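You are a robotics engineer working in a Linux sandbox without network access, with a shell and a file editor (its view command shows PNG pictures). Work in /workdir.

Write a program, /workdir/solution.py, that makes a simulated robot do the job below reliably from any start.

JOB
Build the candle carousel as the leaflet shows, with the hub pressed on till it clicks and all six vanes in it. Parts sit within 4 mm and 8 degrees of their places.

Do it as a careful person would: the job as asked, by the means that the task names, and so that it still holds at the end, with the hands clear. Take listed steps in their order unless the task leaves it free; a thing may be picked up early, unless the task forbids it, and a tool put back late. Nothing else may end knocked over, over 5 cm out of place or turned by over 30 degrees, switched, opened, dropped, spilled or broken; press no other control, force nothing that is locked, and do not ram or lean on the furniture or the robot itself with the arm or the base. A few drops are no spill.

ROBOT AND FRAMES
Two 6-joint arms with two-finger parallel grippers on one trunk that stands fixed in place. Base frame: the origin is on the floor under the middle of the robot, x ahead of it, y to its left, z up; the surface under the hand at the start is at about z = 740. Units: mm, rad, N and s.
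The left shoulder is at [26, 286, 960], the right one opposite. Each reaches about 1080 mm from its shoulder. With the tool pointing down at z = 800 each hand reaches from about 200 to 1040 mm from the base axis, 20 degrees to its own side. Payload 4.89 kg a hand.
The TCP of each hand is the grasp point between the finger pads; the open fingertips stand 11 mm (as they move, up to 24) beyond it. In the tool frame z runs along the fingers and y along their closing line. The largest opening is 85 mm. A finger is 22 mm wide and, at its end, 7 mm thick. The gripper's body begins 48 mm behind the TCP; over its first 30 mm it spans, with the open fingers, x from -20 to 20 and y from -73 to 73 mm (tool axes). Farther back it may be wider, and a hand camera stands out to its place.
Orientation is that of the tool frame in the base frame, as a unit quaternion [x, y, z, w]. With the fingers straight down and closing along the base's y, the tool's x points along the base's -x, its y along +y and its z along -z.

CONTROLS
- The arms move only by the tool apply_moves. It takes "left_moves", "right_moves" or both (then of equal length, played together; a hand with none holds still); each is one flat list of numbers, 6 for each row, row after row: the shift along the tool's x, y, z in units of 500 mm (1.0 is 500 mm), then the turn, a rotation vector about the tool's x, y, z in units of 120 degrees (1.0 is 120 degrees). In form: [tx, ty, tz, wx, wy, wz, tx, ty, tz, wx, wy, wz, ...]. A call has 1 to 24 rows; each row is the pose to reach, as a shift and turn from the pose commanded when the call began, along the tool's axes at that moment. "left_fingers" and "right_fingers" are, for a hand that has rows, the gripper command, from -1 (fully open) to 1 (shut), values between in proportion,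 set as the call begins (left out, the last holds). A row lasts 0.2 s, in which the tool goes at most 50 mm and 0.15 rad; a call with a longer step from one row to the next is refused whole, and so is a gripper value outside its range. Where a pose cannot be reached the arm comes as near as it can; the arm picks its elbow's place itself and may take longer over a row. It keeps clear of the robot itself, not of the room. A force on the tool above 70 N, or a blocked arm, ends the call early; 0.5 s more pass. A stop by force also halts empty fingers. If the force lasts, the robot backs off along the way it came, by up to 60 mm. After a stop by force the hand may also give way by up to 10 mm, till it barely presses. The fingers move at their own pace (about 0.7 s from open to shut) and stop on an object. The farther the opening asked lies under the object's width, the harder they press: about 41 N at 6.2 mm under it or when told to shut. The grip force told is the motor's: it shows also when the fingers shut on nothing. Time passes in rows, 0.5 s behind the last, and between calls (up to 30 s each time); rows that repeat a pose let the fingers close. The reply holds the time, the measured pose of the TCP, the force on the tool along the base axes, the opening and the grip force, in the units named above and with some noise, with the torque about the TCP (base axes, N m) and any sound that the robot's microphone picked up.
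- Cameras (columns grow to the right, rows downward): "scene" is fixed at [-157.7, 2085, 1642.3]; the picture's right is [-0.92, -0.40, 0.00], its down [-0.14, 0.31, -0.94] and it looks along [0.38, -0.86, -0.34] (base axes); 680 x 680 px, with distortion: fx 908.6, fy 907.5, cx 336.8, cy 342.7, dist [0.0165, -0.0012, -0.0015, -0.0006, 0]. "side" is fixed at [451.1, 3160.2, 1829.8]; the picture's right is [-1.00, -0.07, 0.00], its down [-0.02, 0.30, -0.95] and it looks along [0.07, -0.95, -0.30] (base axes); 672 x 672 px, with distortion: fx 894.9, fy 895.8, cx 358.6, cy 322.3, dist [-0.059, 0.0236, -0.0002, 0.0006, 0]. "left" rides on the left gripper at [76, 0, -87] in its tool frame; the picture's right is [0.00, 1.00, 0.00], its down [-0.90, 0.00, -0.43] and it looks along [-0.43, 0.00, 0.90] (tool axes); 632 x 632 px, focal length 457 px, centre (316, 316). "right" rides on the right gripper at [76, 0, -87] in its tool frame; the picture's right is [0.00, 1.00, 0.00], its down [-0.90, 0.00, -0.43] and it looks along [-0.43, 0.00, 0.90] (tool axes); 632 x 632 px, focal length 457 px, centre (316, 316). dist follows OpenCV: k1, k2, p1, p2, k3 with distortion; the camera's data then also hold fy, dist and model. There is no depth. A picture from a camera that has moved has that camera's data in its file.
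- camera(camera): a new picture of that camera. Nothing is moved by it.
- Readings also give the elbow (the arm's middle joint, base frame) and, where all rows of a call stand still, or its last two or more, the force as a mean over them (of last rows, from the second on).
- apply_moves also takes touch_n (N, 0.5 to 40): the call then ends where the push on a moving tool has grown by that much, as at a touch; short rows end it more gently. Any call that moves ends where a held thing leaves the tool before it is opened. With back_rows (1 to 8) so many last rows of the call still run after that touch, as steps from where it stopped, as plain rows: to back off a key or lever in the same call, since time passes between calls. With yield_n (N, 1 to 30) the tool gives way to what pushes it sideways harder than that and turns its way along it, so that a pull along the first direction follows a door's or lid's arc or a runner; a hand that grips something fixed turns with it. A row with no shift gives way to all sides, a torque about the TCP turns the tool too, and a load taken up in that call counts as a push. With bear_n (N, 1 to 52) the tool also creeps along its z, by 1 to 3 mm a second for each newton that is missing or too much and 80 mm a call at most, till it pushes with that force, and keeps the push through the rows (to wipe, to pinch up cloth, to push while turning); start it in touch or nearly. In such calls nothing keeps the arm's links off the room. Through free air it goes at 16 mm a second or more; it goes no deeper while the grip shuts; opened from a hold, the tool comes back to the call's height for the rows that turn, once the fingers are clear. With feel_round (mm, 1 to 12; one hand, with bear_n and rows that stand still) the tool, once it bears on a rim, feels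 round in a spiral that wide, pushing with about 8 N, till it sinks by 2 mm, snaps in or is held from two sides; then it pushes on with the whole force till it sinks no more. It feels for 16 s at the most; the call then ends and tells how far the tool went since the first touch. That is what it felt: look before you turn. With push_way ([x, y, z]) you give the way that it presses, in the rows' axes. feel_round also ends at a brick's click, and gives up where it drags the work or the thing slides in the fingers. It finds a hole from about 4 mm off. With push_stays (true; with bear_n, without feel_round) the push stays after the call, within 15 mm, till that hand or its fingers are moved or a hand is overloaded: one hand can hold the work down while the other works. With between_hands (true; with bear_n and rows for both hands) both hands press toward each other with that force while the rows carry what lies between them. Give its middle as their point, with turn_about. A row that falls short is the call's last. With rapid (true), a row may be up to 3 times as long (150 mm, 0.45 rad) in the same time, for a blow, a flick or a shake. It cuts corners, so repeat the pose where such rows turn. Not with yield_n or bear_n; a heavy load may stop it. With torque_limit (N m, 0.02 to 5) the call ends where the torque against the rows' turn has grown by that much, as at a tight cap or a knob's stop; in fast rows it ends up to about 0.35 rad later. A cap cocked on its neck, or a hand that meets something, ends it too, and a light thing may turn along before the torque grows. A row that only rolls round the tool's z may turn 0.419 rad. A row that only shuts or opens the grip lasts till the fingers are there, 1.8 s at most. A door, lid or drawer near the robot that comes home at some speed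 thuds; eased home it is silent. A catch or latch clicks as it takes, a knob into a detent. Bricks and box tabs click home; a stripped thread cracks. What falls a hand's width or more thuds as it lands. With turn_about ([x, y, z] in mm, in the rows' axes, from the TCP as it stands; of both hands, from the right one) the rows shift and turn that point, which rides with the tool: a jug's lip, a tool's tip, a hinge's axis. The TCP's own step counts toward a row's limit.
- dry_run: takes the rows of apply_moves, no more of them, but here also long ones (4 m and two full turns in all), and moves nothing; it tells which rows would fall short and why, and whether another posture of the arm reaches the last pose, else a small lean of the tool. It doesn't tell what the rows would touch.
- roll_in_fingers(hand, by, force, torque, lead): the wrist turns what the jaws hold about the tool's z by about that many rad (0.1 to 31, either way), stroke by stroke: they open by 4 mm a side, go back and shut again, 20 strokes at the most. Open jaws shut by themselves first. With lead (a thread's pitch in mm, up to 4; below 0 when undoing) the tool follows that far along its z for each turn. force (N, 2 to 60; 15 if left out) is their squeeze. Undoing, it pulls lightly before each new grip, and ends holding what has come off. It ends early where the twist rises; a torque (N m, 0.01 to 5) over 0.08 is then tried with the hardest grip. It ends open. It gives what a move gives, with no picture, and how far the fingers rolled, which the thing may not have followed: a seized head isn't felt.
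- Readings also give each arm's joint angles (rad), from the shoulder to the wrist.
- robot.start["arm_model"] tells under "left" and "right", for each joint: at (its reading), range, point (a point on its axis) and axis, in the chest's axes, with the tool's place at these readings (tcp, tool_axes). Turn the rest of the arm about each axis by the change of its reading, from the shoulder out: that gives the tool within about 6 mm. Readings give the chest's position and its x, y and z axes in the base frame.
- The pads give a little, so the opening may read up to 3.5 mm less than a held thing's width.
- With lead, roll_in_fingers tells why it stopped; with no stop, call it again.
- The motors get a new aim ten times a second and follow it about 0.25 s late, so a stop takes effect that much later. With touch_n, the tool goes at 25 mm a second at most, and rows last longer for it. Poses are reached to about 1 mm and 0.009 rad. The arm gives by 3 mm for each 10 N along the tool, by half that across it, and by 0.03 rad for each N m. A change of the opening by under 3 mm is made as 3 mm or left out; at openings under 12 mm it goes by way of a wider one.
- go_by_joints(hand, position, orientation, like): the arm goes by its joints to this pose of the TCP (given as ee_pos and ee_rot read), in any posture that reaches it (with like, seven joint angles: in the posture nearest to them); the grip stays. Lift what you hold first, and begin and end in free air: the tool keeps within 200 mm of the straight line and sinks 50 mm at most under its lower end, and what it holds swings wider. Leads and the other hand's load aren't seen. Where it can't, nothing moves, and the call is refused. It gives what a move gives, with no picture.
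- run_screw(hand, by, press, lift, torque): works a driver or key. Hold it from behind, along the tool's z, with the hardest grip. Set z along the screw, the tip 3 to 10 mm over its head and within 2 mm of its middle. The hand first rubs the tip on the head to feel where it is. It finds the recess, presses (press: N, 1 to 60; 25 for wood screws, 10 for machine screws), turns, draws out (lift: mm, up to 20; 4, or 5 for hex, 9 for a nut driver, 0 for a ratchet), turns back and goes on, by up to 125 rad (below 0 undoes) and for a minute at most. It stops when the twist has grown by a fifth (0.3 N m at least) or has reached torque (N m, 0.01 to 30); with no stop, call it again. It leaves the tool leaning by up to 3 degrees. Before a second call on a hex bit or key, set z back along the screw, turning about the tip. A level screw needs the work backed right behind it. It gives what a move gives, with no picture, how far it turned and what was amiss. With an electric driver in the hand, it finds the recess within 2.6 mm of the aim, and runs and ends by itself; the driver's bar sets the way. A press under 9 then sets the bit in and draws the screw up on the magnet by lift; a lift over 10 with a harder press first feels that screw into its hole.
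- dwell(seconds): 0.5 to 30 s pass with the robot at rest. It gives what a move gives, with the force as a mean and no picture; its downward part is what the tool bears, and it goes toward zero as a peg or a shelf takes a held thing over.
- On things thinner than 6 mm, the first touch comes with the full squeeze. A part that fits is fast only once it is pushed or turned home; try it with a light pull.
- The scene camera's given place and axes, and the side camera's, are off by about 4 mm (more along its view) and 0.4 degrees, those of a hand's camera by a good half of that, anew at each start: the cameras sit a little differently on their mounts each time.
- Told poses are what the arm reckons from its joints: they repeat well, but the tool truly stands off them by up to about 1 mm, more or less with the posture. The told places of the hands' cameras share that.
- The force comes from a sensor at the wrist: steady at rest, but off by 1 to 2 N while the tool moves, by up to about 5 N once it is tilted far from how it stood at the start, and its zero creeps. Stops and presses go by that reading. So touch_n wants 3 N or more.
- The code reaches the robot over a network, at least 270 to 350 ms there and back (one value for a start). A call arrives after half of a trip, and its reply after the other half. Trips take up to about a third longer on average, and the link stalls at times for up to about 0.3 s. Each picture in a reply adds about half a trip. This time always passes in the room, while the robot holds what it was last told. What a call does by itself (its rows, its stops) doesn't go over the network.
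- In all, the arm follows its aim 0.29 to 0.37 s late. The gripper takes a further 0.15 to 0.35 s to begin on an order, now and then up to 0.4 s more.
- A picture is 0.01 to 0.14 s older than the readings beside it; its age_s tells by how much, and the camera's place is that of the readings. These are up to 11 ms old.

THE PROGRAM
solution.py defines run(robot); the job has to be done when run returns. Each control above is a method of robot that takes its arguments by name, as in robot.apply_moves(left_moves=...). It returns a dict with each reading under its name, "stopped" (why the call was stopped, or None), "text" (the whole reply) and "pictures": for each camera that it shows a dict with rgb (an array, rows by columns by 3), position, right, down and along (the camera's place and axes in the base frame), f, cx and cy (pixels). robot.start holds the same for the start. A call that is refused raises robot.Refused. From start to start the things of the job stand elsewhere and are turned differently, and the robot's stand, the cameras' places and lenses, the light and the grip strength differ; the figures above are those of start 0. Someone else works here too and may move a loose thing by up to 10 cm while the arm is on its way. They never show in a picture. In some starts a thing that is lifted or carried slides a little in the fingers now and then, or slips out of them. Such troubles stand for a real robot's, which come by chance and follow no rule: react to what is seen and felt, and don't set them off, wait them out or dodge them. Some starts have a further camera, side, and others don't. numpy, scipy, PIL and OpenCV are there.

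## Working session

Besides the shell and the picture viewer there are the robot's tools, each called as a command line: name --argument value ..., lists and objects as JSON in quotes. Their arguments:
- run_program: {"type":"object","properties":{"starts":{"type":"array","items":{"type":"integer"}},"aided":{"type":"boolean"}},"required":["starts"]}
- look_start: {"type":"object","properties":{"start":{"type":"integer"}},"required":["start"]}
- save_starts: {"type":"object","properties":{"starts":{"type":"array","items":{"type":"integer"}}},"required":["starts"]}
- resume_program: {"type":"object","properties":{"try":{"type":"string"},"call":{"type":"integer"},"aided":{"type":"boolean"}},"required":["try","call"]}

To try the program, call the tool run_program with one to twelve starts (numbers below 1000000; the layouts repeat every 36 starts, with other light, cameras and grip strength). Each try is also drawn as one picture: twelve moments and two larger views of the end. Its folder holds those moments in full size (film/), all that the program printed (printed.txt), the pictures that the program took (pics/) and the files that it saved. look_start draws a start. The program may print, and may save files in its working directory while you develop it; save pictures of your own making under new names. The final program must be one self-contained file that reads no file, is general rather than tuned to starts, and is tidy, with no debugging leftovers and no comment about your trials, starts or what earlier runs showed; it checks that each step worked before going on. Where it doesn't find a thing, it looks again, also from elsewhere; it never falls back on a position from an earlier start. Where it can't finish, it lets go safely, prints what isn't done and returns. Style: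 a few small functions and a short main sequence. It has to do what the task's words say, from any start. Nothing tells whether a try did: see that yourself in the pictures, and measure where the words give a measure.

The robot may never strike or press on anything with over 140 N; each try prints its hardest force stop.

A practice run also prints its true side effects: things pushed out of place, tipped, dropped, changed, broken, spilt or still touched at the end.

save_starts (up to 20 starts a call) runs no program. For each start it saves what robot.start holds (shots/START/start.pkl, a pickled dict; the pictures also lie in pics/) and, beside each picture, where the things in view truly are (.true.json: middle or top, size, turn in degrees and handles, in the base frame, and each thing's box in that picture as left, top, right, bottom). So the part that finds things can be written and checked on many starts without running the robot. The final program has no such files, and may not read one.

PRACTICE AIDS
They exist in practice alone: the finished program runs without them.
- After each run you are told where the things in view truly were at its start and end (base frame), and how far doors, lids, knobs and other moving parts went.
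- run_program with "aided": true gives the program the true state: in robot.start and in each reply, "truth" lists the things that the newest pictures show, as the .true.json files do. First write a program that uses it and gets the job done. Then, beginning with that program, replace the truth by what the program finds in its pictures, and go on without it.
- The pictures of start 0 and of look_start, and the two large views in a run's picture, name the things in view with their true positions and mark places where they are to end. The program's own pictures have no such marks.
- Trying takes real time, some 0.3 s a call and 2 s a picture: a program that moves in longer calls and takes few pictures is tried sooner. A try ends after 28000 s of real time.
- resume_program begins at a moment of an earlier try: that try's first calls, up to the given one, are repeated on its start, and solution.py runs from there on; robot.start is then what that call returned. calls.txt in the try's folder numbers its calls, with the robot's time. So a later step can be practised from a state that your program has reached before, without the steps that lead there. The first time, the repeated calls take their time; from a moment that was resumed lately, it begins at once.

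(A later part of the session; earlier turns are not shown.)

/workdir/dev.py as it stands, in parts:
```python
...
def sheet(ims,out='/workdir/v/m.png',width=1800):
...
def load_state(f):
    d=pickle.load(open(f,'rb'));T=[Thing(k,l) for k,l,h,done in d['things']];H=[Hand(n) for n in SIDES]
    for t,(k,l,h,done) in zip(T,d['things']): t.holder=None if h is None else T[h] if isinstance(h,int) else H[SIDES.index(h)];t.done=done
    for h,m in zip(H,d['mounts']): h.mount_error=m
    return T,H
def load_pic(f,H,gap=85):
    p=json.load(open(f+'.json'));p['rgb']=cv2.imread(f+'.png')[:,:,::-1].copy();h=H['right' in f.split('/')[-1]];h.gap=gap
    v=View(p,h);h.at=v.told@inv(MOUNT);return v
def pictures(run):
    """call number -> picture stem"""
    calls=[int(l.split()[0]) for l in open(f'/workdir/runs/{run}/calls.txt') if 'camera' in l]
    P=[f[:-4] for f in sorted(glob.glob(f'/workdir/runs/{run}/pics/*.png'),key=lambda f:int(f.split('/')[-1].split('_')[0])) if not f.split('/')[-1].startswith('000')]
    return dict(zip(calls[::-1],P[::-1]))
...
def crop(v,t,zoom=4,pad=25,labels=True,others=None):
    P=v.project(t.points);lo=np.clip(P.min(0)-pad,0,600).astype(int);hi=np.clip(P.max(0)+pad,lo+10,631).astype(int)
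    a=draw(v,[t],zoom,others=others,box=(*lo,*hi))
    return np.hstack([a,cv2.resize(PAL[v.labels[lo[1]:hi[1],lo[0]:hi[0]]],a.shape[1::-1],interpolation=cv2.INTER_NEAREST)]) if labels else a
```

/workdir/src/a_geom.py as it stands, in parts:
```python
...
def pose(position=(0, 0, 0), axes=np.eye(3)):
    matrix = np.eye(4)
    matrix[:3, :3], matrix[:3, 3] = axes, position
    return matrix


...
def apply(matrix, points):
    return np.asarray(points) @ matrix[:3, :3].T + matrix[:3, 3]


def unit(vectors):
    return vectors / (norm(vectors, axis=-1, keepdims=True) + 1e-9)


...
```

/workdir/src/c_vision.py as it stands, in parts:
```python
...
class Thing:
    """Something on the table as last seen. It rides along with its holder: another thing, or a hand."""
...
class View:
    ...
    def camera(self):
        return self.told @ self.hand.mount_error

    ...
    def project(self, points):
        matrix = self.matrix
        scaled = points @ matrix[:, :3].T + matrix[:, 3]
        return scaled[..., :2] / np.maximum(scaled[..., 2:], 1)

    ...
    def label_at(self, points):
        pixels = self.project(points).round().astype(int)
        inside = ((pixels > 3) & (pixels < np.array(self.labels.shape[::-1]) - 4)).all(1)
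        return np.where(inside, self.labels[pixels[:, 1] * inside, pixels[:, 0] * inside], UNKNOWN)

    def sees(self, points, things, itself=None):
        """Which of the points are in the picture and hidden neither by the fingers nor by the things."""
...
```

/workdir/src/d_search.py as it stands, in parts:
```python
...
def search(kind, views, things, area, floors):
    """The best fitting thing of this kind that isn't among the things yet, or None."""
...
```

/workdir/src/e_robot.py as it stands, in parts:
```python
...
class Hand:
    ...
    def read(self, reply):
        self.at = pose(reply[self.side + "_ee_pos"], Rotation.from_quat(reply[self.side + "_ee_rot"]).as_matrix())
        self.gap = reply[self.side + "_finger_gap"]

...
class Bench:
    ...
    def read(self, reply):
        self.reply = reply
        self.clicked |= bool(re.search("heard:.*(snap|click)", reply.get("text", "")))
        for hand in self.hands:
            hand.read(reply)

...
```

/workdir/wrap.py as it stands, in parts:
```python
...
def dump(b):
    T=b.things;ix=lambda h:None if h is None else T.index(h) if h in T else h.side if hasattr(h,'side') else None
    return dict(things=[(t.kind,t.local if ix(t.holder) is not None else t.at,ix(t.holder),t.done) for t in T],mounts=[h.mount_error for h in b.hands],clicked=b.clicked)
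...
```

```bash
cd /workdir && cat src/b_shapes.py; cat dev.py
```

```text
# ---------------------------------------------------------------- shapes of the parts

# Shades of each colour: the logarithms of red over green, blue over green and brightness, less those of the table.
SHADES = {
    "table": [(0, 0, 0), (0.05, 0.04, 0.4), (0, 0, -0.7), (-0.07, -0.05, -0.2)],
    "green": [(-0.42, -0.3, -0.55), (-0.25, -0.18, -0.3)],
    "red": [(1.15, 0.08, -0.3), (0.7, 0.13, 0.1), (0.48, 0.14, 0.25), (1.0, -0.1, -0.5)],
    "wood": [(0.33, -0.18, 0.1), (0.26, -0.07, 0.4), (0.37, -0.3, -0.4)],
    "brown": [(0.55, -0.14, -0.1), (0.43, -0.03, 0.1), (0.58, -0.3, -0.6)],
    "brass": [(0.42, -0.6, -0.1), (0.65, -1.2, -0.8)],
    "white": [(0.17, 0.14, 0.5), (0.2, 0.08, 0.6)],
    "black": [(0.15, 0.15, -0.6), (0.2, 0.1, -1.6)],
}
COLOURS = list(SHADES)
UNKNOWN = len(COLOURS)


def level(outline, z, at=np.eye(4)):
    return apply(at, np.c_[outline, np.full(len(outline), z)])


def circle(radius, count=None, first=0.0):
    count = count or (24 if radius < 16 else 64)
    angles = np.radians(first) + np.arange(count) * 2 * np.pi / count
    return radius * np.c_[np.cos(angles), np.sin(angles)]


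def oblong(x0, x1, y0, y1):
    return np.array([[x0, y0], [x1, y0], [x1, y1], [x0, y1]], float)


def square(half):
    return oblong(-half, half, -half, half)


def lathe(colour, profile, at=np.eye(4)):
    """A turned piece from (radius, height) pairs."""
    count = len(circle(max(radius for radius, _ in profile)))
    return colour, np.array([level(circle(radius, count), z, at) for radius, z in profile])


def ball(colour, radius, z):
    return lathe(colour, circle(radius, 16, -56.25)[:6] + (0, z))


def prism(colour, outline, z0, z1, at=np.eye(4)):
    return colour, np.array([level(outline, z0, at), level(outline, z1, at)])


def mirrored(half):
    """A closed outline from its half below the x axis."""
    return np.array(half + [(x, -y) for x, y in reversed(half)], float)


def mixed(rows):
    """The rows in an order in which any first few are an even sample of them all."""
    return rows[np.argsort(np.arange(len(rows)) * 0.618034 % 1)]


Solid = collections.namedtuple("Solid", "planes corners centre radius")


class Shape:
    """Pieces, each a colour and a stack of outlines, and the rims of the holes in them."""

    def __init__(self, pieces, holes=(), spacing=2.5):
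        self.solids, edges, skin = [], [], []
        for colour, rings in pieces:
            faces = self.face_normals(rings)
            after = np.roll(rings, -1, axis=1)
            edges += [self.sample(rings, after, faces[:-1], faces[1:], spacing),
                      self.sample(rings[:-1], rings[1:], faces[1:-1], np.roll(faces[1:-1], 1, axis=1), spacing)]
            skin.append(self.cover(rings, faces, COLOURS.index(colour), 1.4 * spacing))
            self.solids += [self.convex(np.vstack(pair)) for pair in zip(rings, rings[1:])
                            if norm(pair[0].mean(0) - pair[1].mean(0)) > 0.9]
        for rim in holes:
            faces = np.tile(UP, (len(rim), 1))
            edges.append(self.sample(rim, np.roll(rim, -1, axis=0), faces, -faces, 0.6 * spacing))
        self.edges, self.skin = mixed(np.vstack(edges)), mixed(np.vstack(skin))
        self.points, self.colours = self.skin[:, :3], self.skin[:, 6].astype(int)
        self.corners = np.vstack([solid.corners for solid in self.solids])
        self.centre = (self.corners.min(0) + self.corners.max(0)) / 2
        self.radius = norm(self.corners - self.centre, axis=1).max()

    def distance(self, points):
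        """How far each point is from the shape, negative inside; beside an edge it comes out a little short."""
        return np.min([(points @ planes[:, :3].T + planes[:, 3]).max(1) for planes, *_ in self.solids], axis=0)

    @staticmethod
    def face_normals(rings):
        after = np.roll(rings, -1, axis=1)
        walls = unit(np.cross(after[1:] - rings[:-1], rings[1:] - after[:-1]))
        cap = np.broadcast_to(unit(rings[-1].mean(0) - rings[0].mean(0)), rings[:1].shape)
        return np.vstack([-cap, walls, cap])

    @staticmethod
    def sample(starts, ends, faces, others, spacing):
        """Rows of point, direction and the normals of the two faces that meet there."""
        starts, ends, faces, others = (a.reshape(-1, 3) for a in (starts, ends, faces, others))
        total = np.r_[0, np.cumsum(norm(ends - starts, axis=1))]
        places = np.arange(spacing / 2, total[-1], spacing)
        i = np.searchsorted(total, places) - 1
        along = unit(ends - starts)[i]
        return np.hstack([starts[i] + along * (places - total[i])[:, None], along, faces[i], others[i]])

    @staticmethod
    def cover(rings, faces, colour, spacing):
        """Rows of point, normal and colour all over the surface."""
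        ends = np.broadcast_to(rings.mean(1, keepdims=True), rings.shape)
        rings = np.vstack([ends[:1], rings, ends[-1:]])
        after, rows = np.roll(rings, -1, axis=1), []
        across = int(norm(after - rings, axis=2).max() / spacing) + 2
        for k in range(len(rings) - 1):
            along = int(norm(rings[k + 1] - rings[k], axis=1).max() / spacing) + 2
            s, t = np.meshgrid(np.linspace(0, 1, 2 * across)[:-1], np.linspace(0, 1, 2 * along))
            s, t = s.reshape(-1, 1, 1), t.reshape(-1, 1, 1)
            points = (1 - t) * ((1 - s) * rings[k] + s * after[k]) + t * ((1 - s) * rings[k + 1] + s * after[k + 1])
            rows.append(np.dstack([points, np.broadcast_to(faces[k], points.shape)]).reshape(-1, 6))
        rows = random.permutation(np.vstack(rows))
        rows = rows[np.unique(np.round(rows[:, :3] / spacing), axis=0, return_index=True)[1]]
        return np.c_[rows, np.full(len(rows), colour)]

    @staticmethod
    def convex(corners):
        centre = corners.mean(0)
        planes = np.unique(ConvexHull(corners).equations.round(4), axis=0)
        return Solid(planes, corners, centre, norm(corners - centre, axis=1).max())


CUPS, POST_HOLES, POCKETS, SOCKETS = around(4, 80), around(4, 80, 45), around(3, 36), around(6, 20)
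RACK_SLOTS = [shift(x, y) for x in (-28, 28) for y in (-82.5, -27.5, 27.5, 82.5)]
TRAY_SLOTS = [turn("z", yaw) @ shift(-15, y) for yaw in (0, 180) for y in range(-115, 116, 46)]
ALONG_X, ALONG_Y = (pose(axes=np.roll(np.eye(3), i, axis=0)) for i in (1, 2))
FOOT = lathe("wood", [(10.2, 0), (11, 0.8), (11, 15.5)])
YOKE_BAR = mirrored([(-93, -7), (-88, -12), (88, -12), (93, -7)])

SHAPES = {
    "base": Shape(
        [prism("brown", square(20), 0, 8), prism("brown", circle(106, 8, 22.5), 8, 28),
         lathe("brass", [(15, 28), (15, 36)])]
        + [lathe("brass", [(13.7, 28), (13.7, 29.7), (9.8, 29.7), (9.8, 44)], at) for at in CUPS],
        [level(circle(4.4), 36)] + [level(circle(7.4), 44, at) for at in CUPS]
        + [level(circle(5.4), 28, at) for at in POST_HOLES]),
    "turntable": Shape(
        [lathe("wood", [(3, 0), (4, 1), (4, 24.5)]), lathe("red", [(55, 24.5), (55, 34.5)]),
         lathe("wood", [(6, 34.5), (6, 158), (4, 158), (4, 173), (3, 174)])],
        [level(circle(12), 34.5, at) for at in POCKETS]),
    "snowman": Shape(
        [FOOT, ball("white", 12.9, 26.6), ball("white", 9.5, 45.6), lathe("red", [(7.6, 37.2), (7.6, 39)]),
         lathe("black", [(9.5, 53.6), (9.5, 55.4), (5.9, 55.4), (5.9, 63.3), (5.2, 64)])], spacing=2.0),
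    "tree": Shape([FOOT, lathe("green", [(14, 19), (8.5, 33), (12, 33), (6.3, 46), (9, 46), (0.9, 63)])], spacing=2.0),
    "candle": Shape([lathe("red", [(6.2, 0), (7, 0.8), (7, 61.5), (1.5, 69)])]),
    "post": Shape(
        [lathe("wood", [(4, 0), (5, 1), (5, 14), (9, 14), (9, 27.5), (6, 32), (8.5, 37), (6.5, 43), (8.1, 60),
                        (8.1, 83), (6.5, 100), (8.5, 106), (6, 111), (9, 115.5), (9, 129), (5, 129), (5, 142),
                        (4, 143)])]),
    "yoke": Shape(
        [prism("brown", YOKE_BAR, 0, 12, turn("z", yaw)) for yaw in (0, 90)],
        [level(circle(7), 12)] + [level(circle(6.05), 12, at) for at in CUPS]),
    "hub": Shape(
        [lathe("red", [(29, 0), (29, 18)])],
        [level(circle(4.2), 18)] + [level(square(4.3), 18, at) for at in SOCKETS]),
    "vane": Shape(
        [prism("wood", oblong(-6, 38, -6, 6), 0, 12), prism("wood", square(4), -14, 0),
         prism("wood", mirrored([(30, -7), (95, -20), (104, -12)]), -1.2, 1.2, shift(z=6) @ turn("x", 35))],
        spacing=2.0),
    "rack": Shape([prism("wood", oblong(-48, 48, -110, 110), 0, 22)]),
    "tray": Shape([prism("wood", oblong(-35, 35, -135, 135), 0, 22)]),
    "block": Shape([prism("wood", square(35), 0, 28)], [level(circle(4.4), 28)]),
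    "leaflet": Shape([prism("white", oblong(0, 297, -210, 210), -8, 0, turn("y", -60))], spacing=6.0),
}

MOUNT = shift(75.7, 0, -87.4) @ turn("y", -25.49) @ turn("z", 90)


def fingertip(gap):
    """How far the fingertips stand beyond the tool's point."""
    return np.sqrt(57.15 ** 2 - (gap / 2 - 5.3) ** 2) - 32.75


@functools.cache
def gripper(gap):
    """The fingers and the palm in the tool's frame."""
    y, z = gap / 2, fingertip(gap)
    back = [(y + 7, z - 37), (y + 14.5, z - 37), (y + 14.5, z - 7), (y + 7, z - 7)]
    links = [(10, -92), (65, -92), (65 + y / 4, -70), (y + 32, z - 45), (y + 17, z - 37), (y + 1, z - 37), (10, -48)]
    finger = [(oblong(y, y + 7, z - 37, z), 11), (back, 9), (links, 19)]
    return Shape([prism("black", oblong(-40, 40, -100, -48), -20, 20, ALONG_X)]
                 + [prism("black", edge, -half, half, turn("z", yaw) @ ALONG_X) for edge, half in finger for yaw in (0, 180)],
                 spacing=6.0)


@functools.cache
def crate(shape):
    """The box around a shape."""
    (x0, y0, z0), (x1, y1, z1) = shape.corners.min(0), shape.corners.max(0)
    return Shape([prism("wood", oblong(x0, x1, y0, y1), z0, z1)], spacing=8.0)


HOUSING = Shape([("black", np.array([level(circle(radius, 8), z) for radius, z in ((42, -250), (42, -99), (21, -80))])),
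                 prism("black", oblong(-57, -20, -19, 19), -120, -81),
                 prism("black", [(-82, 68), (-93, 100), (-116, 92), (-128, 30), (-114, 30)], -17, 17, ALONG_Y)],
                spacing=8.0)


import glob,pickle,time
exec(''.join(open(f).read() for f in sorted(glob.glob('/workdir/src/[a-z]_*.py'))))
class FakeHand:
    def __init__(s,err=np.eye(4),gap=85): s.mount_error=err;s.gap=gap
def draw(view,things,zoom=3,pad=25,others=None,box=None):
    P=[]
    for t in things:
        e=outline(t,view,[o for o in (others or things) if o is not t],most=3000);P.append(view.project(apply(t.at,e[0])))
    P=np.vstack(P)
    if len(P)==0: return np.zeros((10,10,3),np.uint8)
    lo=np.maximum(P.min(0)-pad,0).astype(int);hi=np.minimum(P.max(0)+pad,631).astype(int)
    if box is not None: lo,hi=np.array(box[:2]),np.array(box[2:])
    if zoom>20: zoom=zoom/max(hi-lo)
    im=cv2.resize(view.rgb[lo[1]:hi[1],lo[0]:hi[0]],None,fx=zoom,fy=zoom,interpolation=cv2.INTER_CUBIC)
    for u in (P-lo+.5)*zoom-.5: cv2.circle(im,(int(round(u[0])),int(round(u[1]))),1,(0,255,255) if zoom>1.5 else (0,0,255),-1 if zoom>1.5 else 0)
    return im
def sheet(ims,out='/workdir/v/m.png',width=1800):
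    rows=[[]]
    for i in ims:
        if sum(j.shape[1]+4 for j in rows[-1])+i.shape[1]+4>width and rows[-1]: rows.append([])
        rows[-1].append(i)
    R=[]
    for r in rows:
        h=max(i.shape[0] for i in r);x=np.hstack([np.pad(i,((0,h-i.shape[0]+4),(0,4),(0,0))) for i in r]);R.append(x)
    w=max(x.shape[1] for x in R)
    cv2.imwrite(out,np.vstack([np.pad(x,((0,0),(0,w-x.shape[1]),(0,0))) for x in R])[:,:,::-1])
def show(T): return np.r_[T[:3,3],Rotation.from_matrix(T[:3,:3]).as_euler('xyz',degrees=True)].round(2)
np.set_printoptions(suppress=True,linewidth=170)
import json
NAMES={'carousel base':'base','carousel turntable':'turntable','wooden tree':'tree','wooden snowman':'snowman','turned post':'post','red candle':'candle','cross yoke':'yoke','fan vane':'vane'}
def truth(s):
    T=[]
    for f in sorted(glob.glob(f'/workdir/shots/{s%36}/pics/*.true.json')):
        for t in json.load(open(f))['things']:
            if not any(t['centre']==u['centre'] for u in T): T.append(t)
    for t in T: t['kind']=NAMES.get(t['name'],t['name'])
    return T
def survey_views(s):
    r=pickle.load(open(sorted(glob.glob(f'/workdir/runs/00[789]_start{s}/survey.pkl'))[-1],'rb'))
    H={n:Hand(n) for n in SIDES};V=[]
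    for n,p,g,a in r:
        H[n].gap=g;H[n].at=a;V.append(View(p,H[n]))
    return list(H.values()),V
def load_state(f):
    d=pickle.load(open(f,'rb'));T=[Thing(k,l) for k,l,h,done in d['things']];H=[Hand(n) for n in SIDES]
    for t,(k,l,h,done) in zip(T,d['things']): t.holder=None if h is None else T[h] if isinstance(h,int) else H[SIDES.index(h)];t.done=done
    for h,m in zip(H,d['mounts']): h.mount_error=m
    return T,H
def load_pic(f,H,gap=85):
    p=json.load(open(f+'.json'));p['rgb']=cv2.imread(f+'.png')[:,:,::-1].copy();h=H['right' in f.split('/')[-1]];h.gap=gap
    v=View(p,h);h.at=v.told@inv(MOUNT);return v
def pictures(run):
    """call number -> picture stem"""
    calls=[int(l.split()[0]) for l in open(f'/workdir/runs/{run}/calls.txt') if 'camera' in l]
    P=[f[:-4] for f in sorted(glob.glob(f'/workdir/runs/{run}/pics/*.png'),key=lambda f:int(f.split('/')[-1].split('_')[0])) if not f.split('/')[-1].startswith('000')]
    return dict(zip(calls[::-1],P[::-1]))
def load_survey(f):
    d,r=pickle.load(open(f,'rb'));T=[Thing(k,l) for k,l,h,done in d['things']];H=[Hand(n) for n in SIDES];V=[]
    for t,(k,l,h,done) in zip(T,d['things']): t.holder=None if h is None else T[h] if isinstance(h,int) else H[SIDES.index(h)];t.done=done
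    for h,m in zip(H,d['mounts']): h.mount_error=m
    for n,p,g in r: h=H[SIDES.index(n)];h.gap=g;V.append(View(p,h))
    return T,H,V
PAL=np.uint8([[60,110,70],[0,255,0],[255,0,0],[230,190,120],[120,60,20],[255,200,0],[255,255,255],[0,0,0],[0,0,255]])
def crop(v,t,zoom=4,pad=25,labels=True,others=None):
    P=v.project(t.points);lo=np.clip(P.min(0)-pad,0,600).astype(int);hi=np.clip(P.max(0)+pad,lo+10,631).astype(int)
    a=draw(v,[t],zoom,others=others,box=(*lo,*hi))
    return np.hstack([a,cv2.resize(PAL[v.labels[lo[1]:hi[1],lo[0]:hi[0]]],a.shape[1::-1],interpolation=cv2.INTER_NEAREST)]) if labels else a
```

```bash
cd /workdir && grep -n "LOW\|TROUBLE" runs/016_start12/log.txt | tail -40; cat t_sim.py; cat fits.py lg.py st.py
```

```text
492:[272 541s] TROUBLE the vane is not where it was
493:[272 541s]   fit#148 vane 0.39 LOW d (-0.0 0.0 0.0 0.0 0.0 0.0) at (560.4 200.8 1040.8 -37.2 0.4 160.5)
800:[434 885s] TROUBLE the vane has to be moved into the open first
838:[470 955s] TROUBLE the vane is not where it was
839:[470 955s]   fit#226 vane 0.24 LOW d (-0.0 0.0 0.0 -0.0 -0.0 0.0) at (559.5 200.3 1039.3 -45.2 -9.8 171.2)
880:[508 1033s] TROUBLE the vane is not where it was
881:[508 1033s]   fit#231 vane 0.21 LOW d (0.0 -0.0 0.0 0.0 0.0 0.0) at (559.8 199.4 1039.8 -45.8 -10.4 171.1)
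922:[546 1108s] TROUBLE the vane is not where it was
923:[546 1108s]   fit#236 vane 0.28 LOW d (0.0 0.0 -0.0 0.0 0.0 -0.0) at (560.2 199.4 1040.8 -45.3 -10.3 171.4)
965:[584 1187s] TROUBLE the vane is not where it was
966:[584 1187s]   fit#241 vane 0.26 LOW d (-0.0 -0.0 0.0 -0.0 0.0 -0.0) at (560.9 198.5 1039.8 -45.3 -9.9 171.7)
"""Offline kinematic run of the whole sequence: no vision, all moves succeed. Prints plans and tight spots on the routes."""
from dev import *
import sys
import dev;G=vars(dev)
class Fake(Bench):
    def __init__(s,things):
        s.hands=[Hand(n) for n in SIDES];s.things=things;s.t=0;s.out=[]
        for h in s.hands: h.at=h.downward(720,480,1085,90);h.gap=85
    def play(s,paths,gap=None,**o):
        for h,p in paths.items():
            for a,b in zip([h.at]+p,p):
                m=untwist(inv(a)@b)
                if norm(m[:3])>49.9 or norm(m[3:])>.149: s.out.append(f'LONGROW{norm(m[:3]):.0f}/{norm(m[3:]):.2f}')
            if min(slack(h.posture(a)) for a in p)<-3: s.out.append(f'LIMIT{min(slack(h.posture(a)) for a in p):.0f}')
            if gap is not None: h.gap=min(gap,85) or s.width
            if s.travelling:
                room=Room(s.around(h,h.load));q=[x for a,b in zip([h.at]+p,p) for x in line(a,b,15)]
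                c=min(room.clearance(h,a,h.gap) for a in q)
                l=min(room.distance(h.load.shape,a@h.load.local,10) for a in q) if h.load else 10
                if min(c,l)<3: s.out.append(f'TIGHT({h.load.kind if h.load else "-"} {c:.0f} {l:.0f})')
            h.at=p[-1]
        s.t+=.2*len(p)+.9
        if o.get('step')==2.5 or o.get('touch_n')==4: pass
    def look(s,h): return h
    travelling=False
def wrapf(name,f):
    old=G[name];G[name]=lambda *a,**k:f(old,*a,**k)
def trav(old,b,*a):
    b.travelling=True;old(b,*a);b.travelling=False
wrapf('travel',trav)
def gr(old,b,part,reach,*a): b.width=reach.grip.width;return old(b,part,reach,*a)
wrapf('grasp',gr)
def check_on(*a): pass

def measure_load(*a): pass
def lower_in(b,reach,nudge):
    reach.hand.at=seating(reach);b.t+=8
    g=reach.grip;c=reach.cost
    if c>9 or reach.hand.load.kind=='vane': b.out.append(f"{reach.hand.load.kind[:2]}{reach.hand.side[0].upper()}{round(np.degrees(np.arctan2(g.tool[2,0],-g.tool[2,2])))}:{c:.0f}")
    return True
G.update(check_on=check_on,measure_load=measure_load,lower_in=lower_in)
def ho(old,b,part,plan): b.out.append(f'H{plan.pick.grip.width}:{plan.pick.cost:.0f}>');old(b,part,plan)
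wrapf('hand_over',ho)
def th(old,b,v,r,d): b.out.append(f'TURN{d}{r.hand.side[0]}:{r.cost:.0f}');old(b,v,r,d)
wrapf('turn_hub',th)
def sd(old,b,hand):
    b.out.append('SETDOWN');places=spare_places(hand.load.kind,b.around(hand,hand.load));park(b,b.other(hand))
    r=next(filter(None,(carry(b,hand,p) for p in places)),None)
    if r: hand.at=shift(z=-10)@seating(r)
    else: b.out.append('NOWAY');hand.at=shift(*(apply(places[0][0].local,hand.load.shape.centre)-hand.load.centre)[:2],0)@hand.at;hand.at=shift(z=TABLE-hand.load.points[:,2].min())@hand.at
    let_go(b,hand)
wrapf('set_down',sd)
def load(s):
    T=[Thing(k,a) for k,a,h in pickle.load(open(f'/workdir/v/layout{s}.pkl','rb'))]
    for t in T: put_on_table(t)
    return T
if __name__=='__main__':
  for s in map(int,sys.argv[1:]):
    b=Fake(load(s));t0=time.time()
    try:
        G['draw_base_nearer'](b)
        for kinds in STEPS:
            for i in range(30):
                if missing(b,kinds):
                    try: G['install'](b,kinds)
                    except Trouble as e:
                        if 'open' not in str(e) or b.out.count('SETDOWN')>3: raise
                        free_hands(b)
        for h in b.hands: park(b,h)
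    except Trouble as e: b.out.append(f'!!! {e} ({len(missing(b,kinds))} left)')
    pickle.dump([(t.kind,t.at,t.done) for t in b.things],open(f'v/end{s}.pkl','wb'))
    print(s,of_kind(b.things,'base')[0].at[:2,3].round(),f'{time.time()-t0:.0f}s cpu {b.t:.0f}s',' '.join(b.out),flush=True)
import sys,cv2,numpy as np
from dev import sheet
r=sys.argv[1];z=float(sys.argv[2])
ims=[]
for a in sys.argv[3:]:
    n,*box=a.split(':');im=cv2.imread(f'runs/{r}/fit{int(n):03d}.jpg')[:,:,::-1]
    if box: x0,y0,x1,y1=map(int,box[0].split(','));im=im[y0:y1,x0:x1]
    im=cv2.resize(im,None,fx=z,fy=z,interpolation=cv2.INTER_AREA if z<1 else cv2.INTER_CUBIC).copy();cv2.putText(im,n,(5,20),0,.7,(255,255,0),2);ims.append(im)
sheet(ims,width=1800)
import sys,re
"""lg.py RUN [before] [after] [pattern]: log lines around troubles"""
L=[re.sub(r"'(left|right)_fingers'","f",l.rstrip()).replace("'touch_n'","t").replace('    ',' ').replace('stopped in row','row').replace(' (right hand)','').replace(' (left hand)','') for l in map(lambda l:re.sub(r"head pan, tilt: \[.*?\]( \| )?","",l),open(f'/workdir/runs/{sys.argv[1]}/log.txt'))]
b,a=(int(x) for x in (sys.argv[2:4] or (6,1)));pat=sys.argv[4] if len(sys.argv)>4 else 'TROUBLE|Error'
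hit=[i for i,l in enumerate(L) if re.search(pat,l)];last=-1
for i in sorted({j for i in hit for j in range(max(i-b,0),min(i+a+1,len(L)))}):
    if i!=last+1: print('..')
    print(L[i][:230]);last=i
"""st.py RUN...: per part: in-hand fit changes, landing, final fit"""
import sys,re,numpy as np
V=lambda s:np.array(list(map(float,s.split())))
for r in sys.argv[1:]:
    L=open(f'/workdir/runs/{r}/log.txt').read().split('== install')[1:];print(r)
    for blk in L:
        m=re.findall(r'plan (\w+) .*?s (\w)\w+ w(\d+) \(\S+ \S+ \S+ \S+ (\S+)',blk)
        if not m: continue
        kind=m[-1][0];blk=blk.split('TROUBLE')[0]
        F=re.findall(rf'fit#(\d+) {kind} (\S+) \w* d \((.*?)\) at \((.*?)\)',blk)
        if len(F)<3: print(' ',kind,'-');continue
        D=np.array([V(f[2]) for f in F[1:-1]])
        print(f"  {kind[:4]} {m[-1][1]} p{m[-1][3]:>3} n{len(F)} #{F[0][0]} m{min(float(f[1]) for f in F[1:-1]):.2f} 1st",D[0][[0,2,4]],'rest',D[1:].sum(0)[[0,2,4]].round(1),'end',F[-1][1],V(F[-1][2])[:3],V(F[-1][3])[2],'press'*blk.count('bear_n'))
```

```bash
cd /workdir && cat > t_tmp.py <<'E'
from dev import *
P=pictures('016_start12');T,H=load_state('runs/016_start12/state458.pkl')
ims=[]
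for c,p in ((470,(559.5,200.3,1039.3,-45.2,-9.8,171.2)),(272,(560.4,200.8,1040.8,-37.2,0.4,160.5))):
    v=load_pic(P[c],H,26);t=Thing('vane',pose(p[:3],Rotation.from_euler('xyz',p[3:],degrees=True).as_matrix()))
    ims.append(crop(v,t,2));
    sk=t.shape.skin[:240];q=v.project(apply(t.at,sk[:,:3])).round().astype(int);ok=((q>0)&(q<631)).all(1);q=q[ok]
    print(np.percentile(v.rgb[q[:,1],q[:,0]],[10,30,50,70,90],axis=0))
sheet(ims)
E
python3 t_tmp.py
```

```text
[[104.9  94.8  80.9]
 [160.  144.  103. ]
 [190.  176.5 158. ]
 [236.  228.  195. ]
 [237.  231.  202. ]]
[[158.  135.  104.8]
 [231.  198.  150. ]
 [253.  244.  189.5]
 [255.  255.  202. ]
 [255.  255.  213. ]]
```

View /workdir/v/m.png

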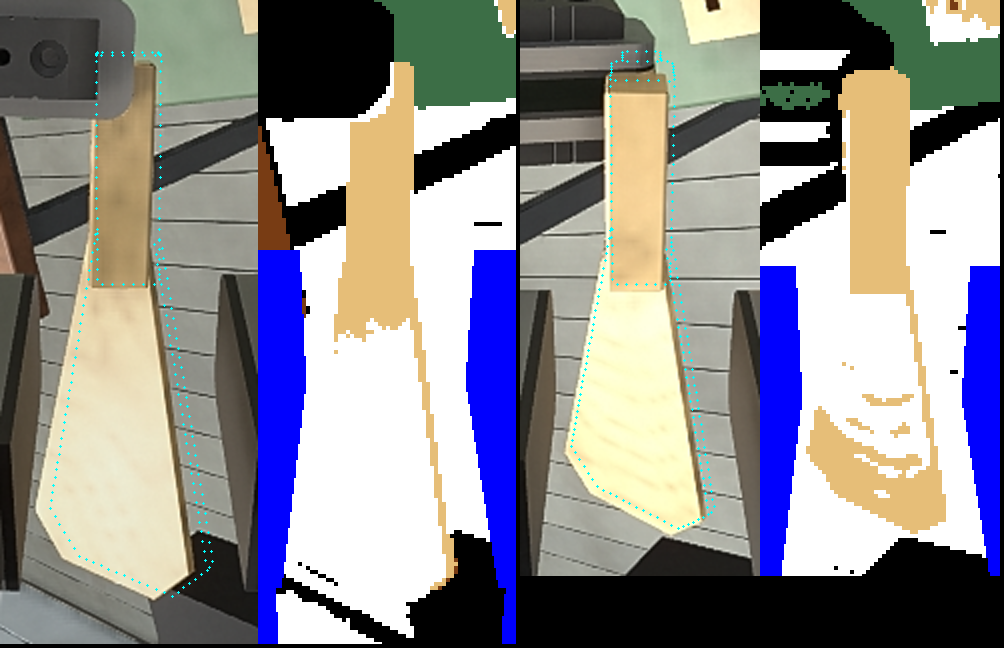

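```bash
cd /workdir && ls runs | tr '\n' ' '; cat > t_conf.py <<'E'
from dev import *
import sys,re
rows=[]
for run in sys.argv[1:]:
    P=pictures(run);st=sorted(glob.glob(f'runs/{run}/state*.pkl'),key=lambda f:int(f.split('state')[1][:-4]));gap={'l':85,'r':85};T=None
    base=0
    for l in open(f'runs/{run}/log.txt'):
        m=re.match(r'\[(\d+) ',l)
        if not m: continue
        c=int(m[1])
        if '== install' in l: T,H=load_state(f'runs/{run}/state{c}.pkl')
        g=re.search(r'mv (\w) .* gap ([\d.]+)',l)
        if g: gap[g[1]]=float(g[2])
        f=re.search(r'fit#(\d+) (\w+) ([\d.]+) .*at \((.*)\)',l)
        if f and T and c in P:
            side='r' if 'right' in P[c].split('/')[-1] else 'l'
            v=load_pic(P[c],H,gap[side]);p=list(map(float,f[4].split()))
            t=Thing(f[2],pose(p[:3],Rotation.from_euler('xyz',p[3:],degrees=True).as_matrix()))
            rows.append((run,int(f[1]),f[2],float(f[3]),c,P[c],gap[side],p))
            sk=t.shape.skin[:240];pts=apply(t.at,sk[:,:3]);n=sk[:,3:6]@t.at[:3,:3].T
            i=np.flatnonzero((unit(v.camera[:3,3]-pts)*n).sum(1)>.4);i=i[v.sees(pts[i],[t],t)]
            C=np.zeros((8,9));np.add.at(C,(sk[i,6].astype(int),v.label_at(pts[i])),1)
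            rows[-1]+=(C,)
pickle.dump(rows,open('v/conf.pkl','wb'))
print(COLOURS)
for k in SHAPES:
    R=[r for r in rows if r[2]==k]
    if not R: continue
    print(k,len(R),'match pct',np.percentile([r[3] for r in R],[0,5,25,50]).round(2))
    if k in('snowman','vane','tree','post','yoke'):
        C=sum(r[-1] for r in R)
        for i in np.flatnonzero(C.sum(1)): print('   ',COLOURS[i],(C[i]/C[i].sum()).round(2))
for r in rows:
    if r[3]<.4: print(r[0][-7:],r[1],r[2],r[3],end='; ')
E
python3 t_conf.py 016_start10 016_start12 016_start20 016_start34
```

```text
003_start0 004_start0 005_start0 006_start0 006_start36 007_start0 007_start1 007_start10 007_start11 007_start2 007_start3 007_start4 007_start5 007_start6 007_start7 007_start8 007_start9 008_start12 008_start13 008_start14 008_start15 008_start16 008_start17 008_start18 008_start19 008_start20 008_start21 008_start22 008_start23 009_start24 009_start25 009_start26 009_start27 009_start28 009_start29 009_start30 009_start31 009_start32 009_start33 009_start34 009_start35 010_start0 011_start0 012_start0 013_start1 013_start2 013_start3 013_start4 014_start4 015_start4 016_start10 016_start12 016_start20 016_start34 ['table', 'green', 'red', 'wood', 'brown', 'brass', 'white', 'black']
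base 165 match pct [0.14 0.59 0.65 0.68]
turntable 111 match pct [0.61 0.68 0.74 0.77]
snowman 37 match pct [0.22 0.26 0.44 0.57]
    red [0.   0.   0.39 0.18 0.09 0.   0.23 0.11 0.  ]
    wood [0.   0.   0.01 0.79 0.19 0.   0.   0.   0.  ]
    white [0.01 0.   0.   0.14 0.03 0.   0.61 0.2  0.  ]
    black [0.02 0.   0.   0.06 0.01 0.   0.02 0.89 0.  ]
tree 64 match pct [0.51 0.55 0.66 0.68]
    green [0.09 0.86 0.   0.04 0.   0.   0.   0.   0.  ]
    wood [0.01 0.   0.01 0.91 0.07 0.   0.   0.   0.  ]
candle 96 match pct [0.69 0.75 0.81 0.85]
post 96 match pct [0.43 0.5  0.59 0.62]
    wood [0.01 0.   0.   0.93 0.01 0.   0.   0.04 0.  ]
yoke 28 match pct [0.51 0.51 0.54 0.58]
    brown [0.   0.   0.01 0.06 0.92 0.   0.   0.   0.  ]
hub 155 match pct [0.04 0.25 0.73 0.77]
vane 241 match pct [0.12 0.39 0.6  0.65]
    wood [0.   0.   0.   0.94 0.01 0.   0.03 0.02 0.  ]
start10 6 base 0.14; start10 20 snowman 0.33; start10 27 snowman 0.3; start10 228 vane 0.12; start12 148 vane 0.39; start12 165 vane 0.37; start12 226 vane 0.24; start12 231 vane 0.21; start12 236 vane 0.28; start12 241 vane 0.26; start20 15 snowman 0.26; start20 17 snowman 0.25; start20 18 snowman 0.22; start20 21 snowman 0.31; start20 23 snowman 0.27; start20 25 snowman 0.29; start20 209 vane 0.36; start20 243 vane 0.36; start20 244 hub 0.04; start20 245 vane 0.37; start20 246 vane 0.39; start20 247 hub 0.24; start20 248 vane 0.36; start20 250 hub 0.23; start20 251 vane 0.36; start20 253 hub 0.26; start20 256 hub 0.1; start20 259 hub 0.06; start20 262 hub 0.07; start20 265 hub 0.06; start20 267 vane 0.39; start20 268 hub 0.07; start34 160 vane 0.37; 
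```

```bash
cd /workdir && python3 fits.py 016_start10 0.7 228 6 && cp v/m.png v/m1.png && python3 fits.py 016_start20 0.7 18 209 && cp v/m.png v/m2.png && python3 fits.py 016_start34 0.7 159 160 161 && python3 -c "
import cv2,numpy as np
a=[cv2.imread(f'v/{n}.png') for n in ('m1','m2','m')]
top=np.hstack(a[:2]);w=top.shape[1];cv2.imwrite('v/m.png',np.vstack([top,np.pad(a[2],((0,0),(0,w-a[2].shape[1]),(0,0)))]))"; python3 lg.py 016_start10 6 6 'fit#228 '; python3 lg.py 016_start34 8 8 'fit#160 '
```

```text
..
[425 806s]   err (0.17 -0.09 -0.28) (-0.20 -0.09 0.27)
[426 808s] mv l 1 {f: 0.39} (817.4 74.1 956.8) F(0.6 1.3 -0.5) gap 25.9
[426 808s]   err (0.10 0.00 -0.00) (-0.00 -0.00 -0.00)
[427 809s] mv l 2  (817.2 74.4 1016.7) F(0.7 1.1 -1.1) gap 25.9
[427 809s]   err (-0.20 0.30 -0.10) (0.04 0.11 -0.01)
[428 809s]   fit#227 hub 0.50  d (0.1 0.7 -0.1 -0.1 0.1 -0.9) at (852.4 47.5 914.5 -0.2 -0.2 22.9)
[428 809s]   fit#228 vane 0.12 LOW d (0.0 -0.0 -0.0 -0.0 -0.0 0.0) at (836.2 59.8 930.7 0.5 1.9 143.0)
[428 809s] == install ('vane',)
[428 809s] plan vane (640.0 345.7 761.7 -4.9 -0.7 -4.1) 0.2s left w12 (18 0 31 180 0 180) cost 3.6; left w12 (18 0 31 180 0 180) cost 7.6;
[429 816s] mv l 24 {f: 0.39} (657.9 347.7 894.1) F(0.7 1.3 -1.0) gap 25.9
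[430 817s] mv l 1 {f: 0.39} (657.4 347.0 852.8) F(0.3 1.1 0.2) gap 25.9
[430 817s]   err (0.08 -0.12 -0.40) (-0.02 0.35 -0.12)
[431 817s]   fit#229 vane 0.72  d (0.8 0.3 -0.3 1.3 -0.4 -0.1) at (640.8 346.1 761.1 -3.5 -0.9 -4.2)
..
[362 725s]   err (-0.25 1.14 -0.35) (0.05 0.02 0.31)
[363 725s]   fit#159 vane 0.70  d (-0.2 -0.3 -0.4 0.6 1.0 0.4) at (535.0 351.9 746.7 -80.9 -4.7 -105.5)
[364 729s] mv l 3 {t: 5} (520.7 358.3 768.0) F(0.2 0.7 0.5) gap 22.0
[364 729s]   err (0.13 0.56 -0.08) (0.00 0.18 -0.13)
[365 730s] mv l 1 {f: 1.0} (520.7 358.3 768.1) F(0.0 0.9 0.5) gap 8.1
[365 730s]   err (0.00 0.00 0.10) (0.00 0.00 0.00)
[366 732s] mv l 4  (521.1 358.6 827.9) F(-0.4 0.7 -0.4) gap 8.1
[366 732s]   err (0.40 0.30 -0.20) (0.00 0.00 0.00)
[367 732s]   fit#160 vane 0.37  d (-0.2 0.3 5.9 0.6 -30.9 -1.5) at (537.2 352.2 809.8 -50.1 -5.7 -104.4)
[368 738s] mv l 21  (554.6 -180.5 1055.4) F(0.4 0.7 -0.4) gap 8.1
[368 738s]   err (2.07 0.74 0.13) (0.03 0.44 0.31)
[369 738s]   fit#161 vane 0.42  d (-0.7 0.0 -6.2 -0.4 31.7 0.1) at (560.9 -196.3 1037.1 -72.3 0.8 -159.3)
[370 746s] mv r 24 {f: 0.39} (547.0 -318.4 1066.4) F(-2.0 -0.4 0.9) gap 25.7
[371 748s] mv r 7 {f: 0.39} (573.5 -279.8 1063.7) F(-1.9 0.2 1.8) gap 25.7
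[371 748s]   err (0.23 -0.23 0.54) (0.27 0.16 0.05)
[372 748s]   fit#162 vane 0.71  d (-0.6 -2.2 -1.3 -0.9 -0.4 -1.1) at (560.8 -198.4 1035.8 -71.3 0.8 -160.4)
[373 752s] mv r 2 {t: 5} (553.9 -232.3 1045.4) F(-1.6 -0.2 1.2) gap 25.7
```

View /workdir/v/m.png

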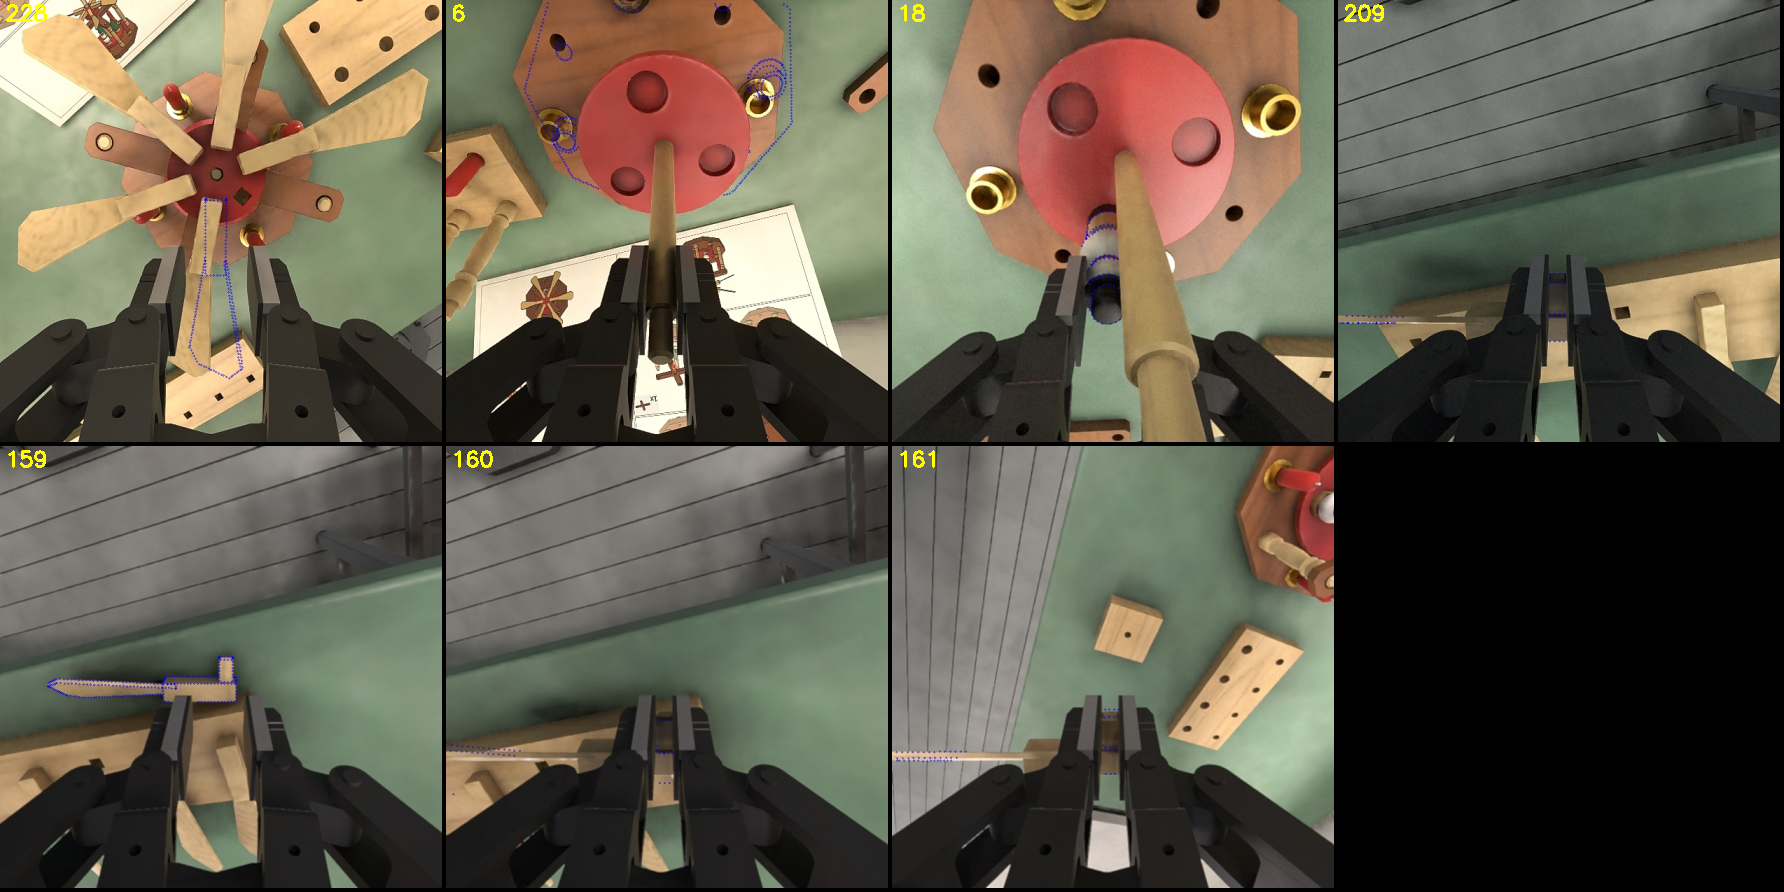

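```bash
cd /workdir && python3 lg.py 016_start10 22 12 'fit#228 ' | grep -v ' err' | cut -c1-170; cat > t_tmp.py <<'E'
import re,sys,collections,numpy as np
D=collections.defaultdict(list)
for r in ['016_start10','016_start12','016_start20','016_start34','013_start1','013_start2','013_start3','015_start4']:
    for blk in open(f'runs/{r}/log.txt').read().split('== install')[1:]:
        k=re.findall(r'plan (\w+)',blk)
        M=re.findall(r'mv \w \d+ (.*?)\(.*?\) F\((.*?)\)',blk)
        i=next((i for i,m in enumerate(M) if "_fingers': 1.0" in m[0]),None)
        if not k or not i: continue
        F=[float(m[1].split()[2]) for m in M]
        D[k[-1]].append((round(F[i+1]-F[i-2],1),round(F[i+1]-F[i-1],1),round(F[i]-F[i-1],1)))
for k,v in D.items(): print(k,len(v),'vs hover',np.percentile([a[0] for a in v],[0,5,50,95,100]),'vs open',np.percentile([a[1] for a in v],[0,5,50,95,100]))
E
python3 t_tmp.py; python3 lg.py 016_start20 0 16 '^\[496 .*install' | cut -c1-150; grep -m3 -A12 "camera" runs/016_start20/calls.txt | head -8
```

```text
..
[420 790s]   fit#224 hub 0.74  d (-0.0 0.2 0.0 -0.1 0.1 0.1) at (853.1 47.3 914.5 -0.1 -0.2 -6.5)
[420 790s]   fit#225 vane 0.67  d (0.7 0.4 -0.5 0.6 1.6 -0.1) at (865.0 64.3 932.1 0.3 1.6 53.4)
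[420 790s] == install ('vane',)
[420 790s] plan vane (640.0 345.7 761.7 -4.9 -0.7 -4.1) 0.2s NONE
[420 790s] plan vane (640.0 345.7 761.7 -4.9 -0.7 -4.1) 1.1s NONE
[420 790s] plan vane (640.0 345.7 761.7 -4.9 -0.7 -4.1) 0.2s left w12 (18 0 31 180 0 180) cost 3.6; left w12 (18 0 31 180 0 180) cost 7.4;
[420 790s] == turn 30 left
[421 797s] mv l 14 {f: 0.39} (836.3 88.9 1018.4) F(0.6 1.9 -1.1) gap 25.9
[422 797s]   fit#226 vane 0.69  d (-0.1 -0.7 -0.1 0.3 -0.0 0.1) at (845.0 66.0 930.8 0.4 1.9 113.7)
[423 801s] mv l 3 {t: 5} (835.3 88.6 957.0) F(-0.1 1.7 -0.1) gap 25.9
[424 803s] mv l 1 {f: 0.65} (835.3 88.5 957.1) F(0.2 1.4 -0.1) gap 14.9
[425 806s] mv l 12 {t: 6} (817.3 74.1 956.8) F(0.6 1.6 -0.7) gap 14.9
[426 808s] mv l 1 {f: 0.39} (817.4 74.1 956.8) F(0.6 1.3 -0.5) gap 25.9
[427 809s] mv l 2  (817.2 74.4 1016.7) F(0.7 1.1 -1.1) gap 25.9
[428 809s]   fit#227 hub 0.50  d (0.1 0.7 -0.1 -0.1 0.1 -0.9) at (852.4 47.5 914.5 -0.2 -0.2 22.9)
[428 809s]   fit#228 vane 0.12 LOW d (0.0 -0.0 -0.0 -0.0 -0.0 0.0) at (836.2 59.8 930.7 0.5 1.9 143.0)
[428 809s] == install ('vane',)
[428 809s] plan vane (640.0 345.7 761.7 -4.9 -0.7 -4.1) 0.2s left w12 (18 0 31 180 0 180) cost 3.6; left w12 (18 0 31 180 0 180) cost 7.6;
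[429 816s] mv l 24 {f: 0.39} (657.9 347.7 894.1) F(0.7 1.3 -1.0) gap 25.9
[430 817s] mv l 1 {f: 0.39} (657.4 347.0 852.8) F(0.3 1.1 0.2) gap 25.9
[431 817s]   fit#229 vane 0.72  d (0.8 0.3 -0.3 1.3 -0.4 -0.1) at (640.8 346.1 761.1 -3.5 -0.9 -4.2)
[432 821s] mv l 3 {t: 5} (658.2 347.1 793.4) F(0.3 0.9 -0.2) gap 25.9
[433 822s] mv l 1 {f: 1.0} (658.2 347.1 793.5) F(0.5 0.8 -0.1) gap 11.9
[434 824s] mv l 3  (657.8 347.2 853.4) F(0.5 1.2 -0.9) gap 11.9
turntable 8 vs hover [-1.6   -1.565 -0.95  -0.6   -0.6  ] vs open [-1.9  -1.69 -0.9  -0.57 -0.5 ]
snowman 9 vs hover [-1.2  -1.16 -0.8   0.12  0.2 ] vs open [-1.2  -1.04 -0.7  -0.4  -0.4 ]
tree 15 vs hover [-1.8  -1.52 -0.8  -0.01  0.2 ] vs open [-1.5  -1.43 -0.7  -0.05  0.3 ]
candle 24 vs hover [-1.4  -1.2  -0.65  0.04  0.2 ] vs open [-1.4   -1.285 -0.85   0.     0.1  ]
post 24 vs hover [-1.    -1.    -0.45  -0.115  0.   ] vs open [-1.5   -1.285 -0.75  -0.3   -0.1  ]
yoke 7 vs hover [-1.4  -1.4  -1.1  -0.46 -0.4 ] vs open [-1.9  -1.75 -1.1  -0.93 -0.9 ]
hub 4 vs hover [-1.1   -1.085 -0.8   -0.515 -0.5  ] vs open [-1.6   -1.465 -0.6   -0.16  -0.1  ]
vane 36 vs hover [-2.4   -1.475 -0.6    0.025  0.5  ] vs open [-2.5 -1.6 -0.9 -0.3  0.1]
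..
[496 941s] == install ('vane',)
[496 941s] plan vane (619.7 394.4 762.8 -5.1 -0.2 -0.1) 0.2s left w12 (11 0 31 180 15 180) cost 6.2; left w12 (11 0 31 180 15 180) cost 7.0;
[497 946s] mv l 17 {f: 0.39} (632.5 398.5 853.6) F(0.9 -0.8 0.5) gap 26.1
[497 946s]   err (2.01 1.38 0.38) (0.05 0.03 -0.05)
[498 946s]   fit#241 vane 0.64  d (1.0 1.0 -0.5 0.7 -0.7 0.1) at (620.7 395.4 761.6 -4.4 -1.0 -0.1)
[499 950s] mv l 3 {t: 5} (631.6 398.7 791.5) F(1.3 -0.5 0.6) gap 26.1
[499 950s]   err (0.49 0.96 -0.76) (-0.09 -0.04 -0.12)
[500 951s] mv l 1 {f: 1.0} (631.7 398.7 791.7) F(1.3 -0.1 0.7) gap 11.9
[500 951s]   err (0.10 0.00 0.20) (0.00 -0.00 -0.00)
[501 953s] mv l 3  (631.2 399.1 852.2) F(1.2 -0.4 -1.9) gap 11.9
[501 953s]   err (-0.50 0.40 0.50) (0.46 0.13 0.06)
[502 953s]   fit#242 vane 0.44  d (0.1 0.2 0.1 -1.0 0.3 0.2) at (620.3 396.6 821.9 -3.0 -0.6 -0.0)
[503 958s] mv l 20  (835.9 -13.7 1004.8) F(1.7 -0.5 -1.0) gap 12.5
[503 958s]   err (-1.36 0.99 2.70) (-0.75 -0.03 -0.02)
[504 958s]   fit#243 vane 0.36  d (-0.1 -0.3 -0.6 -0.7 1.0 0.6) at (824.6 -15.9 975.3 0.2 0.8 6.1)
[504 958s]   fit#244 hub 0.04 LOW d (0.0 0.0 0.0 0.0 0.0 -0.0) at (806.6 -18.1 914.5 0.1 -0.0 -53.6)
[505 961s] mv l 1 {t: 5} (836.5 -14.0 998.6) F(1.8 -1.1 1.0) gap 12.5 STOP row 1: touch
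3 3.8 s camera
4 4.4 s camera
5 7.3 s apply_moves
6 7.6 s camera
7 8.1 s camera
8 10.9 s apply_moves
9 11.2 s camera
10 11.8 s camera
```

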